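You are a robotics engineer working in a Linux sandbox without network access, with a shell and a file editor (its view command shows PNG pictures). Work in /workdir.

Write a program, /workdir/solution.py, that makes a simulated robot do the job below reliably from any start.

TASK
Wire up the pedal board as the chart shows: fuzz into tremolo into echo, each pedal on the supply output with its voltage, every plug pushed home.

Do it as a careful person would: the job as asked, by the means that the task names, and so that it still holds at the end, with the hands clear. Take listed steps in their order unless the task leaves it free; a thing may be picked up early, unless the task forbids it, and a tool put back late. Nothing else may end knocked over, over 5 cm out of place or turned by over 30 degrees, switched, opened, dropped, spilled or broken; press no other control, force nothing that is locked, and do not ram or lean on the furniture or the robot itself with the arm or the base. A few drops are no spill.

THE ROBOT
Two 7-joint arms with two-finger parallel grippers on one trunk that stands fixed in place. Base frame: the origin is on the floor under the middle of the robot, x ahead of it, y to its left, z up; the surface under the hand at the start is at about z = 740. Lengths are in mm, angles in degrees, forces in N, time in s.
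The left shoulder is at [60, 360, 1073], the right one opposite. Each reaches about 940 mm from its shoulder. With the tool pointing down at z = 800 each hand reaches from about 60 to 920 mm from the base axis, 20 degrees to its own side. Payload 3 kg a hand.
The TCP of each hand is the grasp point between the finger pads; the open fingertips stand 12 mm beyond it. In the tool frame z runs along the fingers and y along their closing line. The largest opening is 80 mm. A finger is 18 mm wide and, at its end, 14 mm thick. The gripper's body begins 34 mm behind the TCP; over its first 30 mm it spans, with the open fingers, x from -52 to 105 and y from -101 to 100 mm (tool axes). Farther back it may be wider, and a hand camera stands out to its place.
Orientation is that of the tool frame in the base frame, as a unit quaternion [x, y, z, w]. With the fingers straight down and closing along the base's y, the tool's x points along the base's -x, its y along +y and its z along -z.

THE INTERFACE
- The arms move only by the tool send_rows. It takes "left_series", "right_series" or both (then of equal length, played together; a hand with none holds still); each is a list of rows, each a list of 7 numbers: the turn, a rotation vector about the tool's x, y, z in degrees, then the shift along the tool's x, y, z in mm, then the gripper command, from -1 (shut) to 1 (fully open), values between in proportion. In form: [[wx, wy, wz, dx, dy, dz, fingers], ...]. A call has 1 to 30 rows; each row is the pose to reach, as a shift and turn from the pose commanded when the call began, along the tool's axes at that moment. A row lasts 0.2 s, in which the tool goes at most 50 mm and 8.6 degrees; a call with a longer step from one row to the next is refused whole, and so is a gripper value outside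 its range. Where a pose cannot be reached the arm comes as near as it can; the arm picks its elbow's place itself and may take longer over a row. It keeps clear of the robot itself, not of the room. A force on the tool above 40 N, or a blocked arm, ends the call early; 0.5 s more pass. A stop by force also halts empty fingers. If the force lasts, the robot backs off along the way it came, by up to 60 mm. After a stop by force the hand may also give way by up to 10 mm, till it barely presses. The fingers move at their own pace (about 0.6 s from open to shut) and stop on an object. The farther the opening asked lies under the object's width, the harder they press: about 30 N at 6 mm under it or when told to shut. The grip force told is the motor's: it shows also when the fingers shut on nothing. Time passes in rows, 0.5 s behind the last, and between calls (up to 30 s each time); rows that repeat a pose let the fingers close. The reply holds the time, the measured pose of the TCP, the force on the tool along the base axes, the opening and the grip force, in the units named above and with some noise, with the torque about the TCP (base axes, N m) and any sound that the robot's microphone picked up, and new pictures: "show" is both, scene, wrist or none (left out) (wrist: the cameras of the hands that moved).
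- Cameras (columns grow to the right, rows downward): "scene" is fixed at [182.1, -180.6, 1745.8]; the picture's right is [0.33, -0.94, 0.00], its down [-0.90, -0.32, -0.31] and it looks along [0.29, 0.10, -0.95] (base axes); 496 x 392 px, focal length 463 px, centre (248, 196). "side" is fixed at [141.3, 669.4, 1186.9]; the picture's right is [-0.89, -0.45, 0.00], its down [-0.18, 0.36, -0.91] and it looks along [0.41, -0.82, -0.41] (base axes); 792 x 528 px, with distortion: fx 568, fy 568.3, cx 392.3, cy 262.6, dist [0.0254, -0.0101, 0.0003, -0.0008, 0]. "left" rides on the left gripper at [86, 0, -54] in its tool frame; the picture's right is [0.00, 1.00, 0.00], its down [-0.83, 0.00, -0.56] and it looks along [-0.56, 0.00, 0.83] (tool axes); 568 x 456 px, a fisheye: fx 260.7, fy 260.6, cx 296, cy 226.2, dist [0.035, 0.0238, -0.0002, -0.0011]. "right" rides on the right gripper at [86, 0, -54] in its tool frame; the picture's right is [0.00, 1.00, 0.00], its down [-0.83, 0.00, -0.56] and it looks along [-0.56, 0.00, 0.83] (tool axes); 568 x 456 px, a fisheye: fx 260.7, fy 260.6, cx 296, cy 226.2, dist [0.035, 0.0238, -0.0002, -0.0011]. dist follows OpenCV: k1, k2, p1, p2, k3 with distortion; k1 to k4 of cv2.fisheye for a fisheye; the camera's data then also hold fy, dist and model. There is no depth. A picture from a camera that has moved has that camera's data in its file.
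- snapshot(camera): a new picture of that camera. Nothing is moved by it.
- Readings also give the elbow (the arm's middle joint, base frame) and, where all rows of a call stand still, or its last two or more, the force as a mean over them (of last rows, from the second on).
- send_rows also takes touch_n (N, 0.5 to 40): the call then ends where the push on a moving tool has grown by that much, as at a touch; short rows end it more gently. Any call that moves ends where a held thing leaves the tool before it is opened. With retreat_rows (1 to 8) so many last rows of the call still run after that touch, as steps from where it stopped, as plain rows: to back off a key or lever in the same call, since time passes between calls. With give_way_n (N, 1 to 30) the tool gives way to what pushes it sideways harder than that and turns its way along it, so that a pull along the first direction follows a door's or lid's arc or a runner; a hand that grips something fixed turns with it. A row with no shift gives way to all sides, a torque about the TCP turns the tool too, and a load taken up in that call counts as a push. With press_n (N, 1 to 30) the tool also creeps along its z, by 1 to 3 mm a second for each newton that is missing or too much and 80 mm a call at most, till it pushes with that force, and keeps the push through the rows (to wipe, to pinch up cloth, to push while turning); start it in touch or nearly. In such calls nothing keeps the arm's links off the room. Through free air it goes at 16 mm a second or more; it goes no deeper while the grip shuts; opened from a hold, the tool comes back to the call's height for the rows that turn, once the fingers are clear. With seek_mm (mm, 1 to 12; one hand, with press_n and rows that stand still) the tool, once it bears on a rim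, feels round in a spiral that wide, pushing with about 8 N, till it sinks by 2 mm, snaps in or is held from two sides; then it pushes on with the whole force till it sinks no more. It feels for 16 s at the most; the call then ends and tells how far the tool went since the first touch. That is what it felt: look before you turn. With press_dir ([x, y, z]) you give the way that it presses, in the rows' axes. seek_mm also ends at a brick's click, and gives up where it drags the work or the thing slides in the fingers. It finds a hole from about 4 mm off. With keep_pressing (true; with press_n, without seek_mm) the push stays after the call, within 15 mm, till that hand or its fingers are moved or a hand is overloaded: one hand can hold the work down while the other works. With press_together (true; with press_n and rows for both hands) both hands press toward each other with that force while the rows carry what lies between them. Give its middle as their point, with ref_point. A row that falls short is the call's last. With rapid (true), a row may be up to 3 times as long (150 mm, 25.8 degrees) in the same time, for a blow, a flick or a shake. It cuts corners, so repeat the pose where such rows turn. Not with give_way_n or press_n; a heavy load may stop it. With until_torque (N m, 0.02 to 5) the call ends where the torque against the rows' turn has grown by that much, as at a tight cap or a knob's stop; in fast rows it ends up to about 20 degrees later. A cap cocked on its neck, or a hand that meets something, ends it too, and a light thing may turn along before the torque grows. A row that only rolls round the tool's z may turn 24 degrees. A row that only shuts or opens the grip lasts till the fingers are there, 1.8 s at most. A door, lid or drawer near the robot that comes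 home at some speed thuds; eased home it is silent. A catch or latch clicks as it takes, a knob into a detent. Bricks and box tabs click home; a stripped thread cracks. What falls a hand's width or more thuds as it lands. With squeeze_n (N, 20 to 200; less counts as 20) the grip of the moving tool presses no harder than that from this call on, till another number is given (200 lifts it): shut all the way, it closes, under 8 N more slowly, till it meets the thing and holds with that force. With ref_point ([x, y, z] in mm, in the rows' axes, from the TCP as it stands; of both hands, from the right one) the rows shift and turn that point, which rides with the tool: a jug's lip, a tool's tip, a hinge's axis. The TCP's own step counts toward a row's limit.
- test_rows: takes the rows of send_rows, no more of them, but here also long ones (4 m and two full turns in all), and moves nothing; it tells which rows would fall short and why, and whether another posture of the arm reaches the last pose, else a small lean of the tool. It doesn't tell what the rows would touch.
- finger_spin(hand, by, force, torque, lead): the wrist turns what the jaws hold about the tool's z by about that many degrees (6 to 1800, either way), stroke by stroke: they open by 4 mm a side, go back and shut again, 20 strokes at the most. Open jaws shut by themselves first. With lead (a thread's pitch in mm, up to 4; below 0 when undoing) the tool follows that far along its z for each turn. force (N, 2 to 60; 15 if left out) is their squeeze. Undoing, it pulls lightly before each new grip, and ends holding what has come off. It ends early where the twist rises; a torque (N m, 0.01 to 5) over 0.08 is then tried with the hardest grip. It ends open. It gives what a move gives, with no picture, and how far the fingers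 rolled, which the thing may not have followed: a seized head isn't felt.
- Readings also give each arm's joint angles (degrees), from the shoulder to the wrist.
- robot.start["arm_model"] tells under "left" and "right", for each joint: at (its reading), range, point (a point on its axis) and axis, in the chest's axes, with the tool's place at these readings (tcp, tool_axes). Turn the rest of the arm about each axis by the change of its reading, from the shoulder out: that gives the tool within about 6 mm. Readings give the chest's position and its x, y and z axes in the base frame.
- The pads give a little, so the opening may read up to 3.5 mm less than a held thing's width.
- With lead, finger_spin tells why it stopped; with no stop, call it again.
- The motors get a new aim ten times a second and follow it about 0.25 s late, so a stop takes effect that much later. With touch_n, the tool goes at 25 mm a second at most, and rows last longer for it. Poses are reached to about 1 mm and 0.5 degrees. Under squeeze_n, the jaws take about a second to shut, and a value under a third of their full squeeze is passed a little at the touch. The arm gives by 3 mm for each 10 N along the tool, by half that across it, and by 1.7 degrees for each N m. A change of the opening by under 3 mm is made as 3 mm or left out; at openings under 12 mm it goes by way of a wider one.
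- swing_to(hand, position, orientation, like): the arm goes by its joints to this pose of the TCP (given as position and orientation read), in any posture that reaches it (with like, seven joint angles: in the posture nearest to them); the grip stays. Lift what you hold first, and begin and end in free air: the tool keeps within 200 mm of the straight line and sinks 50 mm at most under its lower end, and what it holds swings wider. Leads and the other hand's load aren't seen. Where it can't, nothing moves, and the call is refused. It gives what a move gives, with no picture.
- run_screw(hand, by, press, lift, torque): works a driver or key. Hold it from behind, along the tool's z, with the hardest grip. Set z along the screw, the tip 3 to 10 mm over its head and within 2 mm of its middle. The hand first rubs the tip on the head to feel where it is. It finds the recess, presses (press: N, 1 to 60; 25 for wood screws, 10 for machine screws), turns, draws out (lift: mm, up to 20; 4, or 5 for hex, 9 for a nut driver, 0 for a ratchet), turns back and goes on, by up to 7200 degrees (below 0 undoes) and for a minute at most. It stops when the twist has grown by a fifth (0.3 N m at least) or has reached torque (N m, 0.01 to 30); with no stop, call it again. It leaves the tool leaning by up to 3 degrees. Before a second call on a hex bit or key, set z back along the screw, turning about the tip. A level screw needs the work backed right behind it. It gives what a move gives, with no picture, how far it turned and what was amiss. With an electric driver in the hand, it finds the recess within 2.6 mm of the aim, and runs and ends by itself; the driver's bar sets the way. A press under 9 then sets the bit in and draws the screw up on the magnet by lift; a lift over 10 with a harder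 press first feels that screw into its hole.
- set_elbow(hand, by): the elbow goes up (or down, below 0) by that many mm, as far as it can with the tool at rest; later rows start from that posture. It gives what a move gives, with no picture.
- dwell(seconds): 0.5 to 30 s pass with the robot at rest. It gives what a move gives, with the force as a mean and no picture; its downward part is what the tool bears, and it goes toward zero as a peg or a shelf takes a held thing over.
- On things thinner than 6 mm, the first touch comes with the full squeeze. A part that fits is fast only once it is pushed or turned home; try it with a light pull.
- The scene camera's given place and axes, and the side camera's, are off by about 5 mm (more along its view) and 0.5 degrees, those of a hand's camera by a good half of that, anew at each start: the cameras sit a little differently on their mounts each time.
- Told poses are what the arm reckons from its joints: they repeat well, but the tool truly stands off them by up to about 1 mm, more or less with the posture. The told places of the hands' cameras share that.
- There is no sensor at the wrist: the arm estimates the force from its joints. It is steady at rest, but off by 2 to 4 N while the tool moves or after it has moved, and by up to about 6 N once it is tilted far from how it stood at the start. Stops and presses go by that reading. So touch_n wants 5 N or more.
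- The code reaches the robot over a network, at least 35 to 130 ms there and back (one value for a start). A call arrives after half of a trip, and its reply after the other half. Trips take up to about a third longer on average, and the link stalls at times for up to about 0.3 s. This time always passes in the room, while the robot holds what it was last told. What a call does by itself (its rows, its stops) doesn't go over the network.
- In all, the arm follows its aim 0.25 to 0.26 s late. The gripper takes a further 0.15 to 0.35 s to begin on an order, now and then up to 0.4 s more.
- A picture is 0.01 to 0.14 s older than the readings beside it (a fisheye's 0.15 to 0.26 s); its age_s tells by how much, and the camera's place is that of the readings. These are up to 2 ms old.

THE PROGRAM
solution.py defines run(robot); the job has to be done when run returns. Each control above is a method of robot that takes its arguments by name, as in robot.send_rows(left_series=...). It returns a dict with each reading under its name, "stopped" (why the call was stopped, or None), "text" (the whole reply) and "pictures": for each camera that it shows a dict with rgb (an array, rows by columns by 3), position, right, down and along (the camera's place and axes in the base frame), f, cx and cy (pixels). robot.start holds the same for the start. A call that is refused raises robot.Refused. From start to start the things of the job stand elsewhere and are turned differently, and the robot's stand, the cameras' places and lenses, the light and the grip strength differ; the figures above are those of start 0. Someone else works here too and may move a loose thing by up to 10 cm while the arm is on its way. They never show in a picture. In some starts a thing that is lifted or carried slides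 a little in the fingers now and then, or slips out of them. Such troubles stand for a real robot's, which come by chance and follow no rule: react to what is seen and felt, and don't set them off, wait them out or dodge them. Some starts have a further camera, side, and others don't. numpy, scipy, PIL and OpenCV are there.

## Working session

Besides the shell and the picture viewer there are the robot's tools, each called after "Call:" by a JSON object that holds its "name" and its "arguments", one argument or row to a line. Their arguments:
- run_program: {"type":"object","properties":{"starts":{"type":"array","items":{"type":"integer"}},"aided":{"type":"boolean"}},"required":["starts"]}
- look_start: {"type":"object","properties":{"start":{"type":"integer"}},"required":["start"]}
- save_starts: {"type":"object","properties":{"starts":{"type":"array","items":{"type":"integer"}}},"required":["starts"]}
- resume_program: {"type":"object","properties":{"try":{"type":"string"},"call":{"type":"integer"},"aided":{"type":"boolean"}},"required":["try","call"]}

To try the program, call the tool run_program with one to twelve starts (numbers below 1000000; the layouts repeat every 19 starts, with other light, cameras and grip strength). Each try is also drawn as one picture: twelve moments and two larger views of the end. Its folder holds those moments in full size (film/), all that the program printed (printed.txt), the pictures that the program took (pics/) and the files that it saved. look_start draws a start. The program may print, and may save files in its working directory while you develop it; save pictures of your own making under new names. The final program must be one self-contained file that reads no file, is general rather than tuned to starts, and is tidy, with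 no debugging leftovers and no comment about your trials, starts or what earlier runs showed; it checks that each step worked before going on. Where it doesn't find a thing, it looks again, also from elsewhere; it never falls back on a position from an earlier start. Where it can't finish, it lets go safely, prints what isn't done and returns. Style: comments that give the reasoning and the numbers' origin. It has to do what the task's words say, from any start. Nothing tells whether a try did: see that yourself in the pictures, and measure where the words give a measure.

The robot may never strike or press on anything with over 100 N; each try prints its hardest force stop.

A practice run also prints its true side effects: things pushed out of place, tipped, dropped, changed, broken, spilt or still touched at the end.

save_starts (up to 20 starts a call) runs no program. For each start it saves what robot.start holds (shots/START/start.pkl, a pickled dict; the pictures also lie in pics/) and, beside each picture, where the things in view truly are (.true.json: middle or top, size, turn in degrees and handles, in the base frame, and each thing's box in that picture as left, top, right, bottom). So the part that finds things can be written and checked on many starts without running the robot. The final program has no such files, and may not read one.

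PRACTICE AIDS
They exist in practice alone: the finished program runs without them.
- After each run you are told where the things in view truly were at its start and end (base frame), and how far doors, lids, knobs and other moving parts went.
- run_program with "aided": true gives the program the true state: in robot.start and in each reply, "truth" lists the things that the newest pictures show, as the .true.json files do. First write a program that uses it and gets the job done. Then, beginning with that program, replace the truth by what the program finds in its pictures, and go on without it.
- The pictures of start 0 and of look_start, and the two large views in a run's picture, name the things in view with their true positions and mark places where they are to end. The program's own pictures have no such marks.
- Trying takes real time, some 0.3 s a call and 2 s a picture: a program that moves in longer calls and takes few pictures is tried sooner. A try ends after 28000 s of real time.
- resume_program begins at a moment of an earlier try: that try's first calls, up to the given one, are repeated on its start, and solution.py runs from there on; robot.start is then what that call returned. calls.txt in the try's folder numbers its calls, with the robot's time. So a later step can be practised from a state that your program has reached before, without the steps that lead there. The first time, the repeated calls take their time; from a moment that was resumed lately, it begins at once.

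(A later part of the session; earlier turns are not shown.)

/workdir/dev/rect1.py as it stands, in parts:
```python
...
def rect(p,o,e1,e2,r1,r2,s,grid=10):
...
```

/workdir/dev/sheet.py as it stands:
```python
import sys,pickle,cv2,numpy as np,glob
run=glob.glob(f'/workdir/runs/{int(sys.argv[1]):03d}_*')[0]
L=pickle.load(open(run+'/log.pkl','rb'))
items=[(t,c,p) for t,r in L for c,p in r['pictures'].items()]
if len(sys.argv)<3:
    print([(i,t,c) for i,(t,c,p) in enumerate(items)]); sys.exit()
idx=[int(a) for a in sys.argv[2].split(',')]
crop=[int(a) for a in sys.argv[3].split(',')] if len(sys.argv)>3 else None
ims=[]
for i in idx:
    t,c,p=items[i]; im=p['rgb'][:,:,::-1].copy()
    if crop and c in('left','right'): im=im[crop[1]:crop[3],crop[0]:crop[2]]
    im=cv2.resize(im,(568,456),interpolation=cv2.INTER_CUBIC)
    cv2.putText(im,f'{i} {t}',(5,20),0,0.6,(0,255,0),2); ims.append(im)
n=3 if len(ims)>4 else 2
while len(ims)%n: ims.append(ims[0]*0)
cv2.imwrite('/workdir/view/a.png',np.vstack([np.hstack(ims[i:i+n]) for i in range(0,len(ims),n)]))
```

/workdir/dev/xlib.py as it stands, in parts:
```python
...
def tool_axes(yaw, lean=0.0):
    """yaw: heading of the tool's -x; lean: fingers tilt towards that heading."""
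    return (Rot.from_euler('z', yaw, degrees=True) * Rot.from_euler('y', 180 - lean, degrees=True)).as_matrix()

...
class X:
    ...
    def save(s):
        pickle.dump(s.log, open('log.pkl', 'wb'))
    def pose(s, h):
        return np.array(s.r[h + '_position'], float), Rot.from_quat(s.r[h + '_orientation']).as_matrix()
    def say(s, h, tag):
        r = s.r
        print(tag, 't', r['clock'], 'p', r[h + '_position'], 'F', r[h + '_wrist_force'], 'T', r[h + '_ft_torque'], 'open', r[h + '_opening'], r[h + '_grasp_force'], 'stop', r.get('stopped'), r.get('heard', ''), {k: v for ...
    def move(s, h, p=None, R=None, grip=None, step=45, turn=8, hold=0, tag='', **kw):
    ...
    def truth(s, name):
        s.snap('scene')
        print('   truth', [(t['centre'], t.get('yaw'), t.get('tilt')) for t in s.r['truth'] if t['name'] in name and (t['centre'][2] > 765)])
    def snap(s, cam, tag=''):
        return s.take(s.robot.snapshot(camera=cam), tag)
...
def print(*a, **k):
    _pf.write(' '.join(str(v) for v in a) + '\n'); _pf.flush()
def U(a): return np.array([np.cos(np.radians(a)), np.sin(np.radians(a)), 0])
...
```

```bash
cd /workdir && grep -v '^ t\|^pre ' runs/005_start0/out.txt | sed 's/; the commanded pose.*//; s/ T \[[^]]*\]//; s/stopped in row//; s/(left hand): the force on the tool changed by as much as was asked/touch/'
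```

```text
shut t 10.2 p [372.5, 214.6, 755.4] F [-0.5, -0.6, 1.0] open 11.8 30.0 stop None  {}
lifted t 11.3 p [373.9, 215.0, 805.0] F [-0.2, -0.5, -1.1] open 11.8 30.2 stop None  {}
carried t 15.5 p [461.4, 73.8, 840.8] F [-0.3, 0.5, 1.5] open 11.8 30.2 stop None  {}
==0 0 t 19.9 p [497.8, 75.8, 788.5] F [0.5, -0.5, 0.7] open 11.8 29.6 stop  8 touch
      rel [-43.5  -0.1   0.2]
==1 0 t 24.7 p [504.8, 77.1, 788.3] F [0.3, -2.3, 0.8] open 11.8 30.0 stop None  {' 8 (left hand)': "the force on the tool changed by as much as was asked
      rel [-36.4   0.7  -0. ]
==2 0 t 28.8 p [497.8, 77.6, 788.3] F [0.7, -0.4, 1.6] open 11.8 30.3 stop  7 touch
      rel [-43.3   1.7  -0. ]
==-1 0 t 32.7 p [497.8, 75.2, 788.2] F [0.2, -0.2, -0.7] open 11.8 30.3 stop  6 touch
      rel [-43.5  -0.7  -0.1]
==-2 0 t 36.8 p [497.9, 74.8, 788.0] F [-1.7, 0.5, -0.4] open 11.8 29.6 stop  7 touch
      rel [-43.5  -1.1  -0.3]
==0 1 t 41.6 p [505.5, 77.1, 788.4] F [0.1, -0.8, -1.1] open 11.8 29.8 stop None  {' 8 (left hand)': "the force on the tool changed by as much as was asked
      rel [-35.7   0.6   0.1]
==0 2 t 46.4 p [504.9, 76.4, 790.1] F [1.3, 0.3, -2.6] open 11.8 29.8 stop None  {' 8 (left hand)': "the force on the tool changed by as much as was asked
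      rel [-36.4  -0.    1.8]
==0 -1 t 50.4 p [496.8, 75.9, 787.7] F [0.2, -0.5, -0.2] open 11.8 29.8 stop  7 touch
      rel [-44.5   0.1  -0.6]
==0 -2 t 54.4 p [496.2, 75.5, 786.1] F [-0.3, 0.1, 0.5] open 11.8 30.2 stop  7 touch
      rel [-45.1  -0.3  -2.2]
==3 0 t 58.5 p [496.0, 78.3, 787.9] F [-0.6, 0.4, 0.9] open 11.8 30.0 stop  7 touch
      rel [-45.1   2.5  -0.4]
==0 3 t 63.2 p [505.2, 76.9, 790.8] F [-2.5, -2.4, -2.3] open 11.8 30.1 stop None  {' 8 (left hand)': "the force on the tool changed by as much as was asked
      rel [-36.    0.4   2.5]
==0 -3 t 67.4 p [496.0, 75.4, 785.1] F [-0.8, 0.0, 0.2] open 11.8 29.9 stop  7 touch
      rel [-45.3  -0.4  -3.2]
press8 t 73.6 p [508.1, 76.5, 787.7] F [-8.0, -0.1, 4.1] open 11.8 29.8 stop None  {' 8 (left hand)': "the force on the tool changed by as much as was asked
      rel [-33.2  -0.2  -0.6]
   truth [([519.0, 78.0, 779.0], 93.0, 91), ([612.0, -6.0, 780.0], -86.0, 0)]
press12 t 76.1 p [511.5, 76.8, 787.6] F [-10.1, -0.3, 3.8] open 11.8 29.9 stop None  {' 8 (left hand)': "the force on the tool changed by as much as was asked
      rel [-29.7  -0.1  -0.7]
   truth [([522.0, 78.0, 779.0], 92.0, 92), ([612.0, -6.0, 780.0], -86.0, 0)]
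press16 t 78.7 p [512.5, 76.8, 787.7] F [-16.0, 1.2, 5.5] open 11.8 29.6 stop None  {' 8 (left hand)': "the force on the tool changed by as much as was asked
      rel [-28.7  -0.2  -0.6]
   truth [([523.0, 78.0, 779.0], 93.0, 92), ([612.0, -6.0, 780.0], -86.0, 0)]
press20 t 81.2 p [513.5, 77.0, 787.8] F [-20.8, 0.6, 6.2] open 11.8 29.7 stop None  {' 8 (left hand)': "the force on the tool changed by as much as was asked
      rel [-27.7  -0.1  -0.5]
   truth [([524.0, 78.0, 779.0], 93.0, 92), ([612.0, -6.0, 780.0], -86.0, 0)]
press25 t 83.7 p [514.7, 77.1, 787.7] F [-25.7, 3.4, 8.4] open 11.8 29.6 stop None  {' 8 (left hand)': "the force on the tool changed by as much as was asked
      rel [-26.5  -0.1  -0.6]
   truth [([524.0, 78.0, 779.0], 93.0, 92), ([612.0, -6.0, 780.0], -86.0, 0)]
press30 t 86.2 p [530.1, 78.3, 787.0] F [-19.7, 3.7, 3.8] open 11.8 29.9 stop None snap {' 8 (left hand)': "the force on the tool changed by as much as was asked
      rel [-11.1  -0.   -1.3]
   truth [([537.0, 79.0, 780.0], 94.0, 91), ([612.0, -6.0, 780.0], -86.0, 0)]
pull t 87.6 p [530.1, 78.3, 787.0] F [-16.1, 2.7, 3.0] open 11.8 29.5 stop None  {' 8 (left hand)': "the force on the tool changed by as much as was asked
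pull t 88.8 p [530.1, 78.3, 786.9] F [-11.2, 3.5, 2.2] open 11.8 29.9 stop None  {' 8 (left hand)': "the force on the tool changed by as much as was asked
pull t 90.0 p [530.1, 78.4, 786.9] F [-7.2, 1.7, 0.8] open 11.8 30.0 stop None  {' 8 (left hand)': "the force on the tool changed by as much as was asked
pull t 91.3 p [530.1, 78.4, 786.9] F [-4.8, 2.2, 0.4] open 11.8 29.9 stop None  {' 8 (left hand)': "the force on the tool changed by as much as was asked
pull t 92.5 p [530.0, 78.3, 786.9] F [-0.1, 3.0, -1.3] open 11.8 30.0 stop None  {' 8 (left hand)': "the force on the tool changed by as much as was asked
pull t 93.8 p [530.0, 78.4, 786.9] F [3.4, 1.6, -2.4] open 11.8 30.4 stop None  {' 8 (left hand)': "the force on the tool changed by as much as was asked
pull t 95.0 p [530.0, 78.4, 787.0] F [8.4, 2.1, -3.5] open 11.8 29.8 stop None  {' 8 (left hand)': "the force on the tool changed by as much as was asked
pull t 96.2 p [529.1, 78.4, 787.1] F [10.5, 0.8, -4.3] open 11.8 30.3 stop None  {' 8 (left hand)': "the force on the tool changed by as much as was asked
pull t 97.4 p [527.2, 78.3, 787.1] F [9.4, 0.4, -5.1] open 11.8 29.6 stop None  {' 8 (left hand)': "the force on the tool changed by as much as was asked
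pull t 98.6 p [525.3, 78.1, 787.0] F [8.8, 0.7, -4.4] open 11.8 30.2 stop None  {' 8 (left hand)': "the force on the tool changed by as much as was asked
pull t 99.8 p [524.1, 78.1, 787.2] F [8.3, 0.1, -4.5] open 11.8 29.9 stop None  {' 8 (left hand)': "the force on the tool changed by as much as was asked
pull t 101.0 p [522.0, 77.9, 787.1] F [8.8, 1.4, -2.8] open 11.8 29.8 stop None  {' 8 (left hand)': "the force on the tool changed by as much as was asked
pull t 102.2 p [521.0, 78.0, 787.1] F [10.7, 0.1, -4.4] open 11.8 29.9 stop None  {' 8 (left hand)': "the force on the tool changed by as much as was asked
pull t 103.5 p [516.4, 77.4, 787.2] F [2.6, 0.7, -2.1] open 11.8 29.4 stop None  {' 8 (left hand)': "the force on the tool changed by as much as was asked
   truth [([524.0, 78.0, 780.0], 94.0, 91), ([612.0, -6.0, 780.0], -86.0, 0)]
```

```bash
cd /workdir && cat > dev/tab2.py <<'E'
import json,glob,pickle,numpy as np
for i in range(19):
    seen={}
    for f in glob.glob(f'shots/{i}/pics/*.true.json'):
        for t in json.load(open(f))['things']:
            seen[(t['name'],tuple(t['centre']))]=t
    B=[t for t in seen.values() if t['name']=='pedal board']
    if not B: continue
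    B=B[0]; y=np.radians(B['yaw']+90); f=np.array([np.cos(y),np.sin(y)]); l=np.array([-f[1],f[0]]); O=np.array(B['centre'][:2])-64*f
    print(i,np.round(O),B['yaw']+90,end=': ')
    out=[]
    for k,t in seen.items():
        if 'plug' in t['name']:
            d=np.array(t['centre'][:2])-O; out.append((t['name'][0],round(d@f),round(d@l),round((t['yaw']-90-B['yaw']-90+180)%360-180)))
    print(' '.join('%s(%d,%d,%d)'%o for o in sorted(out,key=lambda o:(o[0],o[2]<-200,-o[1]))))
E
python3 dev/tab2.py; cd dev; sed -i "s/, {k: v for k, v in r.items() if k not in KNOWN and not k.startswith(('left', 'right'))}//; s/'stop', r.get('stopped')/(r.get('stopped') or '')[:70]/" xlib.py
cat > e4.py <<'E'
def run(robot):
    x = X(robot); h = 'right'
    O = np.array([547.6, -6.6, 780]); yaw = 4.3; f = U(yaw); l = U(yaw + 90)
    lean = 10
    x.move(h, [400, -350, 900], tool_axes(-90, 0), grip=-0.35)
    x.move(h, [400, -350, 900], tool_axes(-164, -20), hold=3, show='wrist', tag='look')
    g = np.array([336, -325, 754.5]) - 2 * U(-164)
    x.move(h, g + 40 * Z, tool_axes(-164, lean), hold=3, show='wrist', tag='above')
    x.move(h, g + 8 * Z, step=15, hold=1); x.move(h, g, hold=1)
    x.move(h, grip=-1, hold=4, tag='shut', show='wrist')
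    for k, z in enumerate((900, 1050, 1200, 1280)):
        x.move(h, [400 + 30 * k, -325, z], tool_axes(-164 + 50 * k, lean), step=20, turn=5, hold=3, show='wrist', tag='lifted')
        x.snap('side', str(z)); print([(t['centre'], t.get('yaw'), t.get('tilt')) for t in x.r['truth'] if 'black power plug' == t['name']])
    for k in range(4):
        x.snap('side', str(z)); print(x.r['clock'], [(t['centre'], t.get('yaw'), t.get('tilt')) for t in x.r['truth'] if 'black power plug' == t['name']][2:4])
    x.move(h, [500, -500, 1200], tool_axes(0, lean), step=20, hold=8, tag='lay'); x.snap('side', 'lay')
    x.move(h, [480, -400, 1050], tool_axes(0, lean), step=20, hold=2, tag='lay'); x.snap('side', 'lay')
    j = O - 165 * l; dz = 9.5
    x.move(h, j - 60 * f + 60 * Z, tool_axes(yaw, lean), step=20, turn=5, tag='carried'); x.snap('side', 'lay')
    o = j + dz * Z
    x.move(h, o - 32 * f, tool_axes(yaw, lean), hold=1); x.move(h, o - 30 * f, tool_axes(yaw, lean), hold=3, tag='pre', show='wrist')
    p, R = x.pose(h)
    r = x.move(h, hold=8, press_n=20, seek_mm=4, press_dir=[float(v) for v in R.T @ f], tag='seek', show='wrist')
    print(r['text'])
    p, R = x.pose(h); print('      rel', np.round([(p - j) @ f, (p - j) @ l, p[2] - 780 - dz], 1))
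    x.truth(('pedal board', 'black power plug'))
    x.move(h, grip=-0.55, hold=4); x.move(h, p + 100 * Z, hold=3, show='wrist', tag='up'); x.snap('side')
    x.save()
E
cat xlib.py e4.py > ../solution.py
```

```text
0 [548. -10.] 4.0: b(-31,139,83) b(-79,141,83) b(-169,-382,170) b(-176,-421,170) b(-225,-338,-168) b(-234,-299,-168) r(-49,251,91) r(-89,250,91) r(-158,248,86) r(-199,249,90)
1 [ 668. -132.] -6.0: b(-63,84,118) b(-99,65,118) b(-123,-477,-175) b(-126,-438,-171) b(-162,-355,153) b(-181,-390,153) r(-140,111,92) r(-181,107,96) r(-216,135,83) r(-258,136,87)
2 [ 677. -101.] 8.0: b(-47,120,61) b(-82,139,61) b(-142,-369,-180) b(-143,-409,-180) b(-216,-307,-167) b(-225,-267,-167) r(-115,162,82) r(-157,167,82) r(-199,172,69) r(-237,187,69)
3 [631.  29.] -5.0: b(-74,88,115) b(-111,71,115) b(-37,-453,-2) b(-40,-491,177) b(-192,-443,179) b(-192,-404,179) r(-144,52,90) r(-186,48,95) r(-218,-41,81) r(-260,-37,85)
4 [568. -42.] 6.0: b(-53,55,101) b(-93,47,101) b(-237,-327,176) b(-240,-367,176) b(-252,-422,149) b(-273,-456,149) r(-92,178,65) r(-132,194,70) r(-208,53,103) r(-243,43,101)
5 [606. -39.] 1.0: b(-32,235,116) b(-68,216,116) b(-97,-357,-166) b(-101,-434,-164) b(-107,-319,-166) b(-112,-396,-164) r(-113,134,86) r(-155,135,89) r(-156,235,95) r(-198,232,95)
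7 [614. -56.] 0.0: b(-55,-23,73) b(-93,-11,73) b(-180,-339,171) b(-186,-379,171) b(-199,-484,-178) b(-200,-444,-178) r(-91,220,114) r(-128,204,114) r(-206,67,112) r(-243,52,112)
8 [548. -80.] 1.0: b(-56,26,92) b(-96,25,92) b(-81,-444,-173) b(-86,-404,-173) b(-182,-369,-170) b(-190,-330,-170) r(-106,125,87) r(-146,126,89) r(-187,138,88) r(-228,137,91)
9 [ 644. -164.] 4.0: b(-79,78,84) b(-118,83,97) b(-142,-399,179) b(-142,-359,179) b(-154,-310,-170) b(-161,-270,-171) r(-72,170,76) r(-112,174,74) r(-118,294,97) r(-157,289,97)
10 [669. -28.] 9.0: b(-83,227,112) b(-132,220,121) b(-107,-261,143) b(-130,-293,143) b(-270,-342,157) b(-285,-379,157) r(-49,286,80) r(-88,295,78) r(-141,91,68) r(-180,102,74)
11 [572. -72.] 2.0: b(-64,90,108) b(-102,77,108) b(-132,-322,173) b(-138,-362,173) b(-145,-470,-155) b(-161,-433,-155) r(-177,-2,77) r(-217,121,-106) r(-218,5,80) r(-255,131,-106)
12 [513. -84.] 5.0: b(-42,98,72) b(-80,110,73) b(-251,-398,-168) b(-256,-476,-178) b(-257,-436,-178) b(-260,-359,-168) r(-104,10,79) r(-133,195,70) r(-151,11,85) r(-172,207,73)
13 [ 549. -103.] -4.0: b(-114,115,-103) b(-123,91,-62) b(-39,-366,173) b(-44,-406,173) b(-151,-332,177) b(-154,-371,177) r(-103,230,117) r(-139,212,111) r(-184,130,89) r(-226,128,92)
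14 [650.  55.] 2.0: b(-77,123,108) b(-132,89,131) b(-125,-453,179) b(-141,-420,-136) b(-276,-359,160) b(-289,-397,161) r(-58,206,88) r(-97,207,92) r(-205,121,67) r(-242,136,70)
15 [652.   7.] -3.0: b(-56,158,95) b(-96,155,95) b(-134,-429,-172) b(-140,-389,-172) b(-170,-350,-169) b(-178,-310,-169) r(-150,232,105) r(-154,127,99) r(-178,122,96) r(-189,221,105)
16 [571.  93.] -5.0: b(-65,58,93) b(-105,57,93) b(-61,-474,-138) b(-88,-444,-138) b(-197,-392,-152) b(-216,-357,-152) r(-100,182,95) r(-140,179,96) r(-182,136,109) r(-221,122,110)
17 [634. -55.] -4.0: b(-68,95,125) b(-100,72,125) b(-124,-345,-173) b(-129,-305,-173) b(-229,-389,175) b(-232,-429,175) r(-148,62,105) r(-160,50,99) r(-170,192,82) r(-210,198,82)
18 [504.  83.] -2.0: b(-93,-25,83) b(-132,-19,83) b(-190,-405,164) b(-191,-485,165) b(-201,-444,164) b(-202,-524,165) r(-116,74,92) r(-156,71,93) r(-202,29,83) r(-244,30,87)
```

Call:
{"name": "run_program", "arguments": {
  "starts": [0],
  "aided": true
}}

```text
start 0: the program ran to its end; ended at 49 s after 31 calls; force stops 0; side effects: none; picture: runs/006_start0/film.png
truly, at the start (base frame, mm): red patch lead middle [476.0, 98.0, 743.0]; red patch plug middle [442.0, 233.0, 746.0], turned -175.0 degrees; red patch plug middle [482.0, 237.0, 746.0], turned -175.0 degrees; red patch lead middle [364.0, 89.0, 744.0]; red patch plug middle [332.0, 224.0, 746.0], turned -176.0 degrees; red patch plug middle [373.0, 226.0, 747.0], turned 180.0 degrees; black power lead middle [540.0, -428.0, 742.0]; black power plug middle [402.0, -443.0, 745.0], turned -96.0 degrees; black power plug middle [406.0, -403.0, 745.0], turned -96.0 degrees; black power lead middle [462.0, -304.0, 742.0]; black power plug middle [347.0, -363.0, 745.0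], turned -74.0 degrees; black power plug middle [336.0, -325.0, 745.0], turned -74.0 degrees; black power lead middle [481.0, -11.0, 744.0]; black power plug middle [459.0, 125.0, 745.0], turned 177.0 degrees; black power plug middle [508.0, 126.0, 745.0], turned 177.0 degrees; pedal board middle [612.0, -6.0, 780.0], turned -86.0 degrees
truly, at the end (base frame, mm): red patch lead middle [476.0, 98.0, 743.0]; red patch plug middle [442.0, 233.0, 746.0], turned -175.0 degrees; red patch plug middle [482.0, 237.0, 746.0], turned -175.0 degrees; red patch lead middle [364.0, 89.0, 744.0]; red patch plug middle [332.0, 224.0, 746.0], turned -176.0 degrees; red patch plug middle [373.0, 226.0, 747.0], turned 180.0 degrees; black power lead middle [540.0, -428.0, 742.0]; black power plug middle [402.0, -443.0, 745.0], turned -96.0 degrees; black power plug middle [406.0, -404.0, 745.0], turned -97.0 degrees; black power lead middle [415.0, -292.0, 764.0]; black power plug middle [445.0, -410.0, 765.0], turned -24.0 degrees; black power plug middle [547.0, -172.0, 780.0], turned 94.0 degrees; black power lead middle [481.0, -11.0, 744.0]; black power plug middle [459.0, 125.0, 745.0], turned 177.0 degrees; black power plug middle [508.0, 126.0, 745.0], turned 177.0 degrees; pedal board middle [612.0, -6.0, 780.0], turned -85.0 degrees
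```

```bash
cd /workdir && grep -v '^ t\|^left\|^right_[^m]\|^chest' runs/006_start0/out.txt | sed 's/ T \[[^]]*\]//' ; python3 dev/sheet.py 6
```

```text
look t 6.2 p [400.1, -349.5, 899.9] F [0.5, 1.3, -0.6] open 26.2 0.1  
above t 8.1 p [342.2, -325.7, 800.3] F [-0.1, 0.3, -0.1] open 26.2 0.1  
shut t 12.6 p [338.2, -324.5, 754.2] F [-0.4, 1.8, 0.7] open 8.6 29.8  
lifted t 15.5 p [399.2, -324.8, 900.6] F [-0.5, 0.9, 0.2] open 8.6 29.9  
[([402.0, -443.0, 745.0], -96.0, 90), ([406.0, -403.0, 745.0], -96.0, 90), ([348.0, -366.0, 745.0], 106.0, 90), ([397.0, -325.0, 892.0], -81.0, 92), ([459.0, 125.0, 745.0], 177.0, 90), ([508.0, 126.0, 745.0], 177.0, 90)]
lifted t 18.8 p [430.5, -325.3, 1050.1] F [0.1, 1.0, 0.7] open 8.6 30.0  
[([402.0, -443.0, 745.0], -96.0, 90), ([406.0, -403.0, 745.0], -96.0, 90), ([349.0, -370.0, 745.0], 120.0, 90), ([429.0, -328.0, 1041.0], -33.0, 92), ([459.0, 125.0, 745.0], 177.0, 90), ([508.0, 126.0, 745.0], 177.0, 90)]
lifted t 22.4 p [460.6, -325.0, 1199.8] F [-0.5, 0.5, -0.3] open 8.6 29.6  
[([402.0, -443.0, 745.0], -96.0, 90), ([406.0, -403.0, 745.0], -96.0, 90), ([402.0, -330.0, 762.0], -82.0, 20), ([462.0, -327.0, 1191.0], 19.0, 92), ([459.0, 125.0, 745.0], 177.0, 90), ([508.0, 126.0, 745.0], 177.0, 90)]
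lifted t 25.7 p [490.1, -324.9, 1279.8] F [-0.9, 0.4, 0.3] open 8.6 29.9  
[([402.0, -443.0, 745.0], -96.0, 90), ([406.0, -403.0, 745.0], -96.0, 90), ([433.0, -309.0, 835.0], -34.0, 1), ([493.0, -325.0, 1271.0], 68.0, 92), ([459.0, 125.0, 745.0], 177.0, 90), ([508.0, 126.0, 745.0], 177.0, 90)]
25.7 [([434.0, -309.0, 835.0], -34.0, 1), ([493.0, -325.0, 1271.0], 68.0, 92)]
25.7 [([434.0, -309.0, 835.0], -34.0, 1), ([493.0, -325.0, 1271.0], 68.0, 92)]
25.7 [([435.0, -310.0, 835.0], -34.0, 1), ([493.0, -325.0, 1271.0], 68.0, 92)]
25.7 [([435.0, -310.0, 834.0], -34.0, 1), ([493.0, -325.0, 1271.0], 68.0, 92)]
lay t 30.6 p [500.2, -499.5, 1199.7] F [0.2, -0.6, -0.6] open 8.6 30.0  
lay t 33.7 p [479.7, -399.8, 1050.6] F [-0.5, 1.2, 0.9] open 8.6 29.8  
carried t 37.6 p [500.1, -175.0, 840.1] F [0.4, -1.0, 1.5] open 8.6 30.5  
pre t 40.4 p [530.7, -173.9, 789.3] F [0.1, 1.4, -0.1] open 8.6 29.7  
seek t 45.0 p [545.1, -172.4, 789.0] F [-0.6, 0.1, -1.1] open 8.6 29.7 stopped in row 9 (right hand): it sank and bears again, or is held fro snap
clock: 45.0
right_mean force: [-7.7, 0.27, -0.48]
right joints allow a turn about the tool's z of: [150.0, -210.0]
the right tool went since the first touch: [8.8, 0.4, 0.4]
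heard: snap
stopped in row 9 (right hand): it sank and bears again, or is held from two sides; the commanded pose is now the measured one
      rel [-14.9  -0.1  -0.5]
   truth [([547.0, -172.0, 780.0], 94.0, 90), ([612.0, -6.0, 780.0], -85.0, 0)]
up t 48.9 p [545.1, -173.1, 888.3] F [-1.6, -0.3, -1.6] open 18.6 0.1  
[(0, 'look', 'right'), (1, 'above', 'right'), (2, 'shut', 'right'), (3, 'lifted', 'right'), (4, '900', 'side'), (5, 'lifted', 'right'), (6, '1050', 'side'), (7, 'lifted', 'right'), (8, '1200', 'side'), (9, 'lifted', 'right'), (10, '1280', 'side'), (11, '1280', 'side'), (12, '1280', 'side'), (13, '1280', 'side'), (14, '1280', 'side'), (15, 'lay', 'side'), (16, 'lay', 'side'), (17, 'lay', 'side'), (18, 'pre', 'right'), (19, 'seek', 'right'), (20, '', 'scene'), (21, 'up', 'right'), (22, '', 'side')]
```

```bash
cd /workdir && python3 dev/sheet.py 6 1,4,6,8,10,16,17,18,22
```

```text
(no output)
```

View /workdir/view/a.png

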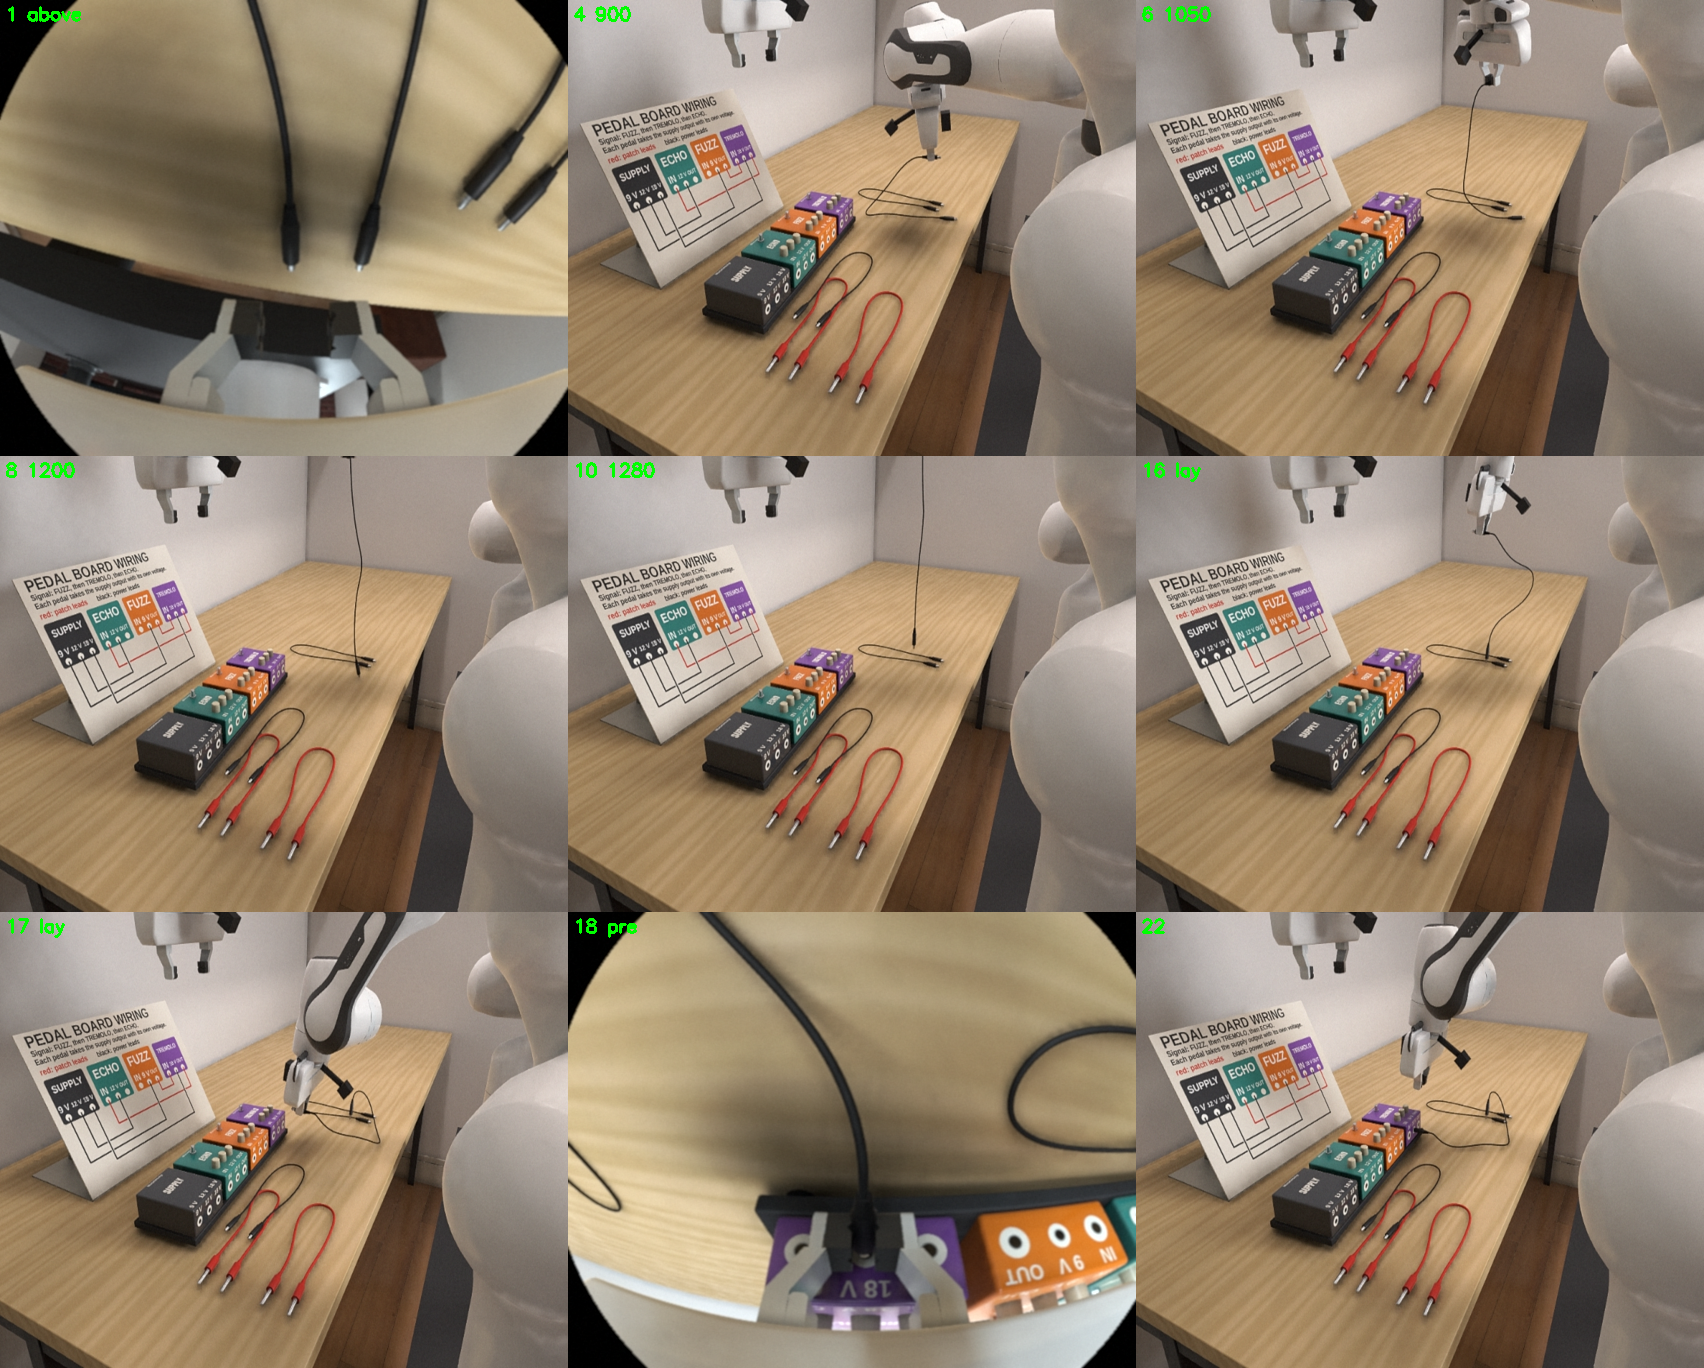

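```bash
cd /workdir/dev && cat > e5.py <<'E'
def look_at(cam, target, up):
    """tool pose with the camera at cam looking at target; tool's x roughly along up"""
    al = np.array(target, float) - cam; al /= np.linalg.norm(al)
    r = np.cross(al, up); r /= np.linalg.norm(r); d = np.cross(al, r)
    A = np.array([[0, 1, 0], [-0.8262, 0, -0.5634], [-0.5634, 0, 0.8262]])
    R = np.array([r, d, al]).T @ A
    return cam - R @ [86, 0, -54], R
def run(robot):
    x = X(robot)
    def J(h): print('     ', x.r[h + '_joint angles'], x.r[h + '_elbow'])
    x.move('left', [420, 100, 1050], tool_axes(0), grip=-0.65, hold=3)
    for yaw, d in ((0, 260), (-90, 260)):
        x.move('left', [420, 100, 1050], tool_axes(yaw), hold=3)
        x.move('right', [420, -200, 1020], tool_axes(90, 0))
        x.move('right', [420, -100 if yaw == 0 else -60, 1050], tool_axes(90, 45), hold=3, show='wrist', tag='hand'); J('right')
        x.move('right', [420, -200, 1020], tool_axes(90, 0))
    x.move('right', [450, -450, 1000], tool_axes(0, 0))
    x.move('left', [420, 100, 950], tool_axes(0))
    for p in ([450, 200, 850], [480, -50, 850]):
        for yaw in (0, 60, 90, 105, 120, 135, 150, 90, 0):
            x.move('left', p, tool_axes(yaw, 10), tag='L%d' % yaw); J('left')
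            print('      yaw err', np.round(Rot.from_matrix(x.pose('left')[1].T @ tool_axes(yaw, 10)).as_rotvec(degrees=True), 1))
    x.move('left', [350, 500, 1000], tool_axes(0))
    for p in ([500, 100, 850], [600, 180, 850], [630, 220, 850], [660, 240, 850], [500, 0, 850]):
        x.move('right', p, tool_axes(0, 10), tag='R'); J('right')
    x.snap('side')
    for yaw in (90, 170, 200, 220, 240, 170, 90, 0):
        x.move('right', [450, -400, 850], tool_axes(yaw, 10), tag='R%d' % yaw); J('right')
        print('      yaw err', np.round(Rot.from_matrix(x.pose('right')[1].T @ tool_axes(yaw, 10)).as_rotvec(degrees=True), 1))
    x.save()
E
cat xlib.py e5.py > ../solution.py
```

```text
(no output)
```

Call:
{"name": "run_program", "arguments": {
  "starts": [0]
}}

```text
start 0: the program ran to its end; ended at 86 s after 44 calls; force stops 0; side effects: none; picture: runs/007_start0/film.png
truly, at the start (base frame, mm): red patch lead middle [476.0, 98.0, 743.0]; red patch plug middle [442.0, 233.0, 746.0], turned -175.0 degrees; red patch plug middle [482.0, 237.0, 746.0], turned -175.0 degrees; red patch lead middle [364.0, 89.0, 744.0]; red patch plug middle [332.0, 224.0, 746.0], turned -176.0 degrees; red patch plug middle [373.0, 226.0, 747.0], turned 180.0 degrees; black power lead middle [540.0, -428.0, 742.0]; black power plug middle [402.0, -443.0, 745.0], turned -96.0 degrees; black power plug middle [406.0, -403.0, 745.0], turned -96.0 degrees; black power lead middle [462.0, -304.0, 742.0]; black power plug middle [347.0, -363.0, 745.0], turned -74.0 degrees; black power plug middle [336.0, -325.0, 745.0], turned -74.0 degrees; black power lead middle [481.0, -11.0, 744.0]; black power plug middle [459.0, 125.0, 745.0], turned 177.0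 degrees; black power plug middle [508.0, 126.0, 745.0], turned 177.0 degrees; pedal board middle [612.0, -6.0, 780.0], turned -86.0 degrees
truly, at the end (base frame, mm): red patch lead middle [476.0, 98.0, 743.0]; red patch plug middle [442.0, 233.0, 746.0], turned -175.0 degrees; red patch plug middle [482.0, 237.0, 746.0], turned -175.0 degrees; red patch lead middle [364.0, 89.0, 744.0]; red patch plug middle [332.0, 224.0, 746.0], turned -176.0 degrees; red patch plug middle [373.0, 226.0, 747.0], turned 180.0 degrees; black power lead middle [540.0, -428.0, 742.0]; black power plug middle [402.0, -443.0, 745.0], turned -96.0 degrees; black power plug middle [406.0, -403.0, 745.0], turned -96.0 degrees; black power lead middle [462.0, -304.0, 742.0]; black power plug middle [347.0, -363.0, 745.0], turned -74.0 degrees; black power plug middle [336.0, -325.0, 745.0], turned -74.0 degrees; black power lead middle [481.0, -11.0, 744.0]; black power plug middle [459.0, 125.0, 745.0], turned 177.0 degrees; black power plug middle [508.0, 126.0, 745.0], turned 177.0 degrees; pedal board middle [612.0, -6.0, 780.0], turned -86.0 degrees
```

```bash
cd /workdir && grep -v '^ t' runs/007_start0/out.txt | sed 's/ F \[.*open [0-9. ]*//' | tr '\n' ' ' | sed 's/ \([LR][0-9]* t\)/\n\1/g; s/   */ /g' ; python3 dev/sheet.py 7 0,1
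```

```text
hand t 9.2 p [420.5, -100.3, 1050.2] [38.5, -22.6, -12.3, 152.2, 57.3, 43.1, -105.3] [33.8, -403.0, 1396.2] hand t 18.0 p [420.5, -60.2, 1049.9] [41.4, -18.9, -9.0, 149.3, 60.4, 39.5, -103.4] [50.2, -386.2, 1398.0]
L0 t 27.5 p [450.0, 199.9, 850.4] [19.7, 4.6, 0.0, 157.3, -20.8, 9.1, 39.7] [161.1, 324.1, 1381.0] yaw err [-0.2 0.1 -0.2]
L60 t 29.7 p [450.8, 199.7, 850.2] [28.1, 5.3, -5.4, 151.8, -24.1, 23.5, 105.4] [162.0, 315.0, 1379.9] yaw err [ 0.1 -0. 0.5]
L90 t 31.2 p [449.1, 200.4, 850.1] [78.5, 9.9, -52.3, 150.0, -2.7, 28.0, 118.9] [145.2, 271.0, 1376.0] yaw err [-0.4 -0. 0.2]
L105 t 32.2 p [449.7, 199.7, 850.0] [93.7, 18.0, -65.3, 147.5, 16.9, 33.2, 118.3] [126.0, 224.9, 1363.0] yaw err [ 0.2 0.1 -0.5]
L120 t 33.3 p [451.2, 200.4, 850.0] [102.3, 30.1, -72.7, 144.7, 37.3, 41.4, 118.4] [99.0, 168.1, 1334.1] yaw err [-0. -0.2 0.2]
L135 t 34.3 p [449.3, 199.8, 849.5] [108.2, 50.6, -79.3, 141.2, 58.1, 58.5, 118.9] [57.8, 93.9, 1261.8] yaw err [-0.2 0.3 0.2]
L150 t 35.5 p [450.3, 200.5, 850.0] [110.9, 98.6, -90.1, 138.3, 87.1, 101.5, 118.5] [26.1, 38.9, 1026.0] yaw err [-0.4 -0.2 -3. ]
L90 t 37.8 p [449.7, 200.3, 850.2] [116.5, 79.6, -84.5, 142.5, 78.3, 74.6, 66.9] [-6.0, 43.9, 1122.1] yaw err [ 0.2 0.1 -0.1]
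L0 t 40.8 p [449.9, 200.2, 850.6] [120.2, 74.1, -83.4, 149.9, 92.8, 64.4, -30.3] [-23.8, 53.9, 1150.9] yaw err [-0.1 -0.1 0. ]
L0 t 42.6 p [481.3, -49.7, 849.0] [117.7, 79.2, -80.5, 117.6, 84.1, 66.9, 2.2] [-14.1, 44.9, 1119.0] yaw err [ 0.3 -0.2 0.3]
L60 t 44.8 p [480.4, -50.1, 850.7] [115.0, 83.3, -83.2, 111.3, 76.7, 76.7, 66.4] [1.0, 40.0, 1099.8] yaw err [-0.2 0.3 0.2]
L90 t 46.2 p [479.8, -50.4, 850.0] [111.8, 83.3, -83.9, 107.6, 75.4, 83.1, 96.2] [18.8, 37.0, 1100.9] yaw err [0. 0.1 0.1]
L105 t 47.2 p [480.3, -49.5, 849.9] [110.1, 83.0, -84.1, 106.3, 75.6, 86.1, 110.5] [29.0, 36.0, 1103.1] yaw err [ 0.3 -0.1 0.1]
L120 t 48.3 p [480.2, -48.1, 850.1] [109.7, 98.6, -93.8, 105.8, 88.9, 100.7, 118.7] [32.1, 37.0, 1030.9] yaw err [-0.8 -0.5 -4.5]
L135 t 49.1 p [479.3, -47.4, 849.7] [109.8, 98.5, -93.8, 106.0, 88.8, 100.7, 118.5] [31.9, 36.9, 1031.9] yaw err [ -3.3 -0.4 -19.4]
L150 t 49.9 p [479.8, -46.4, 849.9] [109.7, 98.5, -93.8, 106.1, 88.8, 100.7, 118.9] [31.9, 36.9, 1031.9] yaw err [ -5.7 -0.3 -33.7]
L90 t 51.4 p [480.6, -50.5, 850.1] [111.9, 86.1, -85.5, 107.3, 77.5, 85.5, 95.2] [19.2, 36.0, 1088.0] yaw err [-0.1 0.1 -0.6]
L0 t 54.5 p [479.5, -49.7, 850.4] [118.0, 77.7, -80.0, 118.2, 83.6, 65.6, 2.1] [-15.0, 47.1, 1125.9] yaw err [-0.2 -0. 0.5]
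R t 61.6 p [499.1, 100.1, 848.1] [26.8, 32.7, 20.9, 111.7, -33.0, 34.6, 70.9] [257.0, -227.0, 1297.1]
R t 63.0 p [599.1, 179.9, 849.6] [32.1, 52.6, 19.6, 75.7, -29.6, 50.0, 62.0] [298.0, -178.0, 1203.0]
R t 64.7 p [629.3, 220.7, 850.8] [37.3, 65.0, 18.7, 52.3, -28.3, 59.1, 57.6] [298.2, -146.0, 1135.9]
R t 65.9 p [645.3, 230.2, 849.4] [42.3, 79.5, 17.5, 24.7, -25.6, 70.4, 52.1] [284.1, -123.0, 1053.0]
R t 68.4 p [500.2, 0.0, 850.4] [18.5, 23.2, 20.0, 127.3, -32.6, 26.2, 65.2] [236.8, -270.8, 1332.9]
R90 t 71.5 p [450.0, -400.4, 852.2] [-94.3, 14.9, 80.4, 156.4, -11.9, 24.2, -93.1] [134.0, -459.8, 1375.0] yaw err [0.1 0.1 0.2]
R170 t 74.2 p [450.8, -399.6, 849.9] [-89.5, 27.0, 77.5, 148.5, -40.3, 43.9, -147.1] [142.2, -519.2, 1346.2] yaw err [ 0.1 -0.1 -0. ]
R200 t 75.6 p [449.8, -400.0, 850.2] [-89.6, 30.1, 79.2, 148.0, -49.4, 48.4, -168.7] [141.8, -531.0, 1339.2] yaw err [ 0.1 0.1 -0. ]
R220 t 76.8 p [449.7, -399.5, 850.1] [-90.3, 31.7, 80.6, 148.6, -55.6, 49.8, -183.2] [141.0, -537.9, 1335.1] yaw err [ 0.1 0.2 -0.2]
R240 t 78.0 p [451.0, -400.7, 850.0] [-91.8, 33.5, 81.9, 149.5, -62.1, 49.9, -198.6] [136.0, -547.2, 1330.0] yaw err [ 0.2 -0.1 0.1]
R170 t 80.4 p [449.3, -400.3, 849.5] [-89.8, 26.8, 77.7, 148.7, -39.8, 43.9, -147.3] [141.0, -517.9, 1346.9] yaw err [ 0.1 0.1 -0.3]
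R90 t 83.0 p [449.9, -399.5, 850.5] [-93.5, 15.4, 79.4, 156.5, -13.7, 23.9, -91.5] [135.1, -462.9, 1373.9] yaw err [ 0.1 -0. -0. ]
R0 t 86.1 p [449.9, -400.0, 849.8] [-63.4, 2.2, 56.0, 163.6, -3.1, 5.3, -4.6] [146.8, -381.0, 1387.1] yaw err [0.2 0.1 0.1] 
```

View /workdir/view/a.png

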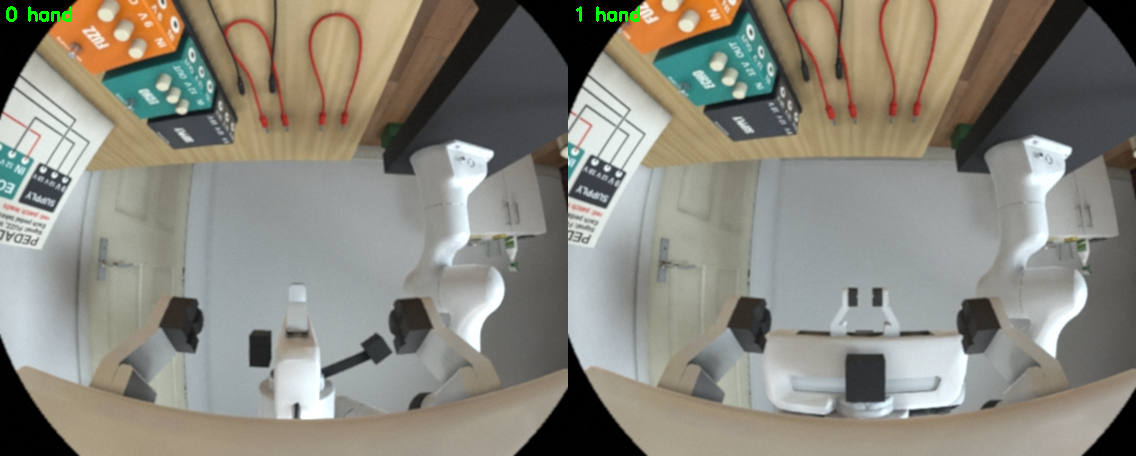

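```bash
cd /workdir/dev && cat > rect2.py <<'E'
import rect1
from rect1 import *
L=pickle.load(open('../runs/007_start0/log.pkl','rb'))
rect1.v=pickle.load(open('ba_right.pkl','rb'))
out=[]
for k,(t,r) in enumerate(L[:2]):
    p=r['pictures']['right']; R=Rot.from_quat(r['left_orientation']).as_matrix(); o=np.array(r['left_position'])
    if k==0: out.append(rect(p,o,R[:,0],R[:,2],(-70,120),(-110,30),4))
    else: out.append(rect(p,o,R[:,1],R[:,2],(-120,120),(-110,30),4))
cv2.imwrite('../view/a.png',np.hstack(out))
E
python3 rect2.py
```

```text
[548.10539573  -6.62921523   0.        ]
```

View /workdir/view/a.png

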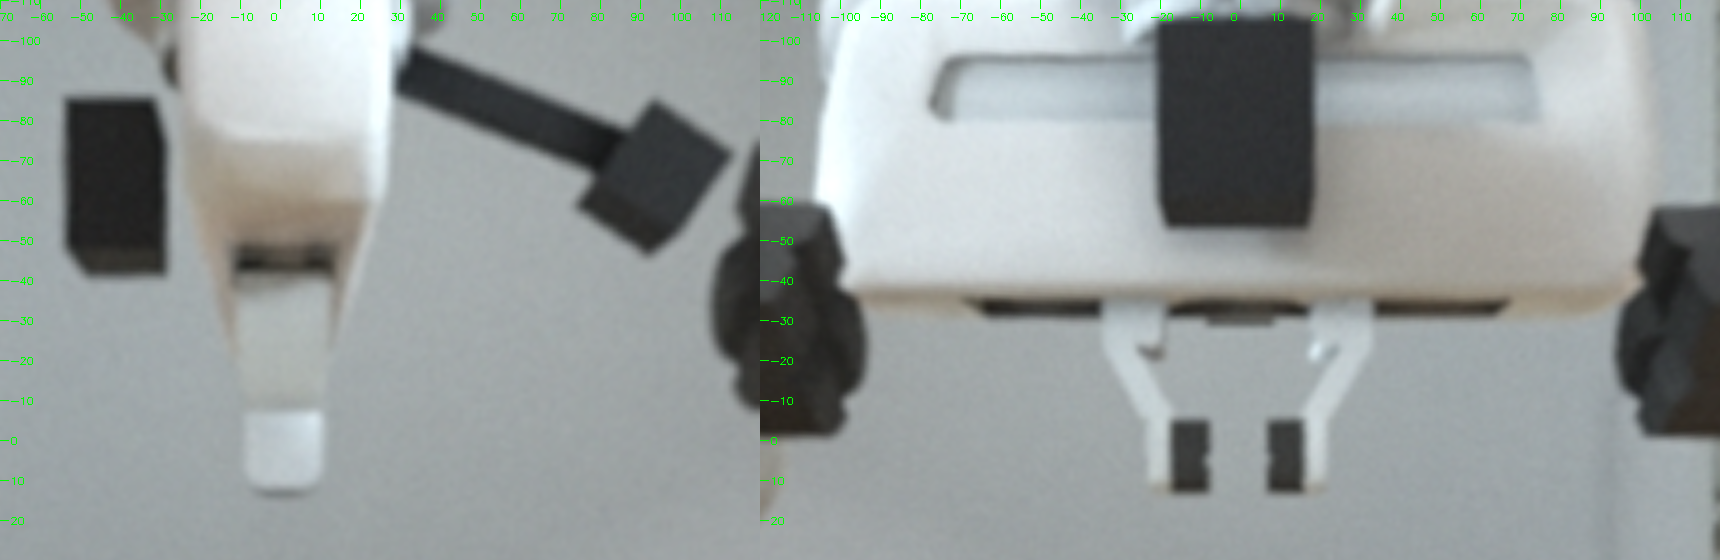

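```bash
cd /workdir/dev && cat > ik.py <<'E'
import pickle,numpy as np
from scipy.spatial.transform import Rotation as Rot
from scipy.optimize import least_squares
s=pickle.load(open('../shots/0/start.pkl','rb'))
def fk(m,q):
    R=np.eye(3); t=np.zeros(3)
    for a,p,w,v in zip(m['at'],m['point'],m['axis'],q):
        Q=Rot.from_rotvec(np.array(w)*(v-a),degrees=True).as_matrix(); p=np.array(p)
        t=t+R@(p-Q@p); R=R@Q
    return R@m['tcp']+t+[0,0,1073],R@np.array(m['tool_axes']).T
def ta(yaw,lean=0): return (Rot.from_euler('z',yaw,degrees=True)*Rot.from_euler('y',180-lean,degrees=True)).as_matrix()
if __name__=='__main__':
    m=s['arm_model']['right']
    for z in (753,790,850,950,1050,1250):
        out=[]
        for r in (200,230,260,290,320,400,700,750,780,795,810):
            def res(v):
                q=[0,v[0],0,v[1],0,v[2],0]; p,R=fk(m,q)
                return [p[0]-60-r,p[2]-z,300*R[0,2]]
            o=least_squares(res,[10,110,50],bounds=([-99,27,-33],[99,174,179]))
            out.append('%d:%s'%(r,np.round(o.x).astype(int).tolist() if o.cost<0.5 else 'x'))
        print(z,' '.join(out))
E
python3 ik.py
```

```text
753 200:x 230:x 260:x 290:[17, 171, -8] 320:[18, 166, -4] 400:[22, 153, 5] 700:[53, 87, 40] 750:[62, 69, 49] 780:[70, 53, 57] 795:[78, 38, 64] 810:x
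790 200:x 230:x 260:x 290:[6, 173, 1] 320:[8, 168, 4] 400:[14, 155, 11] 700:[48, 89, 43] 750:[58, 71, 51] 780:[66, 56, 58] 795:[72, 44, 64] 810:x
850 200:x 230:x 260:x 290:x 320:[-8, 170, 18] 400:[2, 156, 21] 700:[42, 90, 48] 750:[51, 73, 56] 780:[59, 58, 62] 795:[65, 48, 67] 810:x
950 200:x 230:x 260:x 290:[-37, 173, 44] 320:[-30, 168, 42] 400:[-14, 154, 40] 700:[33, 89, 58] 750:[44, 71, 65] 780:[53, 55, 72] 795:[60, 43, 77] 810:x
1050 200:[-74, 173, 80] 230:[-65, 171, 74] 260:[-56, 167, 69] 290:[-48, 163, 65] 320:[-41, 159, 62] 400:[-24, 147, 57] 700:[28, 82, 70] 750:[41, 61, 78] 780:[54, 38, 88] 795:x 810:x
1250 200:[-63, 140, 103] 230:[-58, 138, 100] 260:[-52, 136, 97] 290:[-47, 133, 94] 320:[-42, 130, 92] 400:[-28, 120, 88] 700:x 750:x 780:x 795:x 810:x
```

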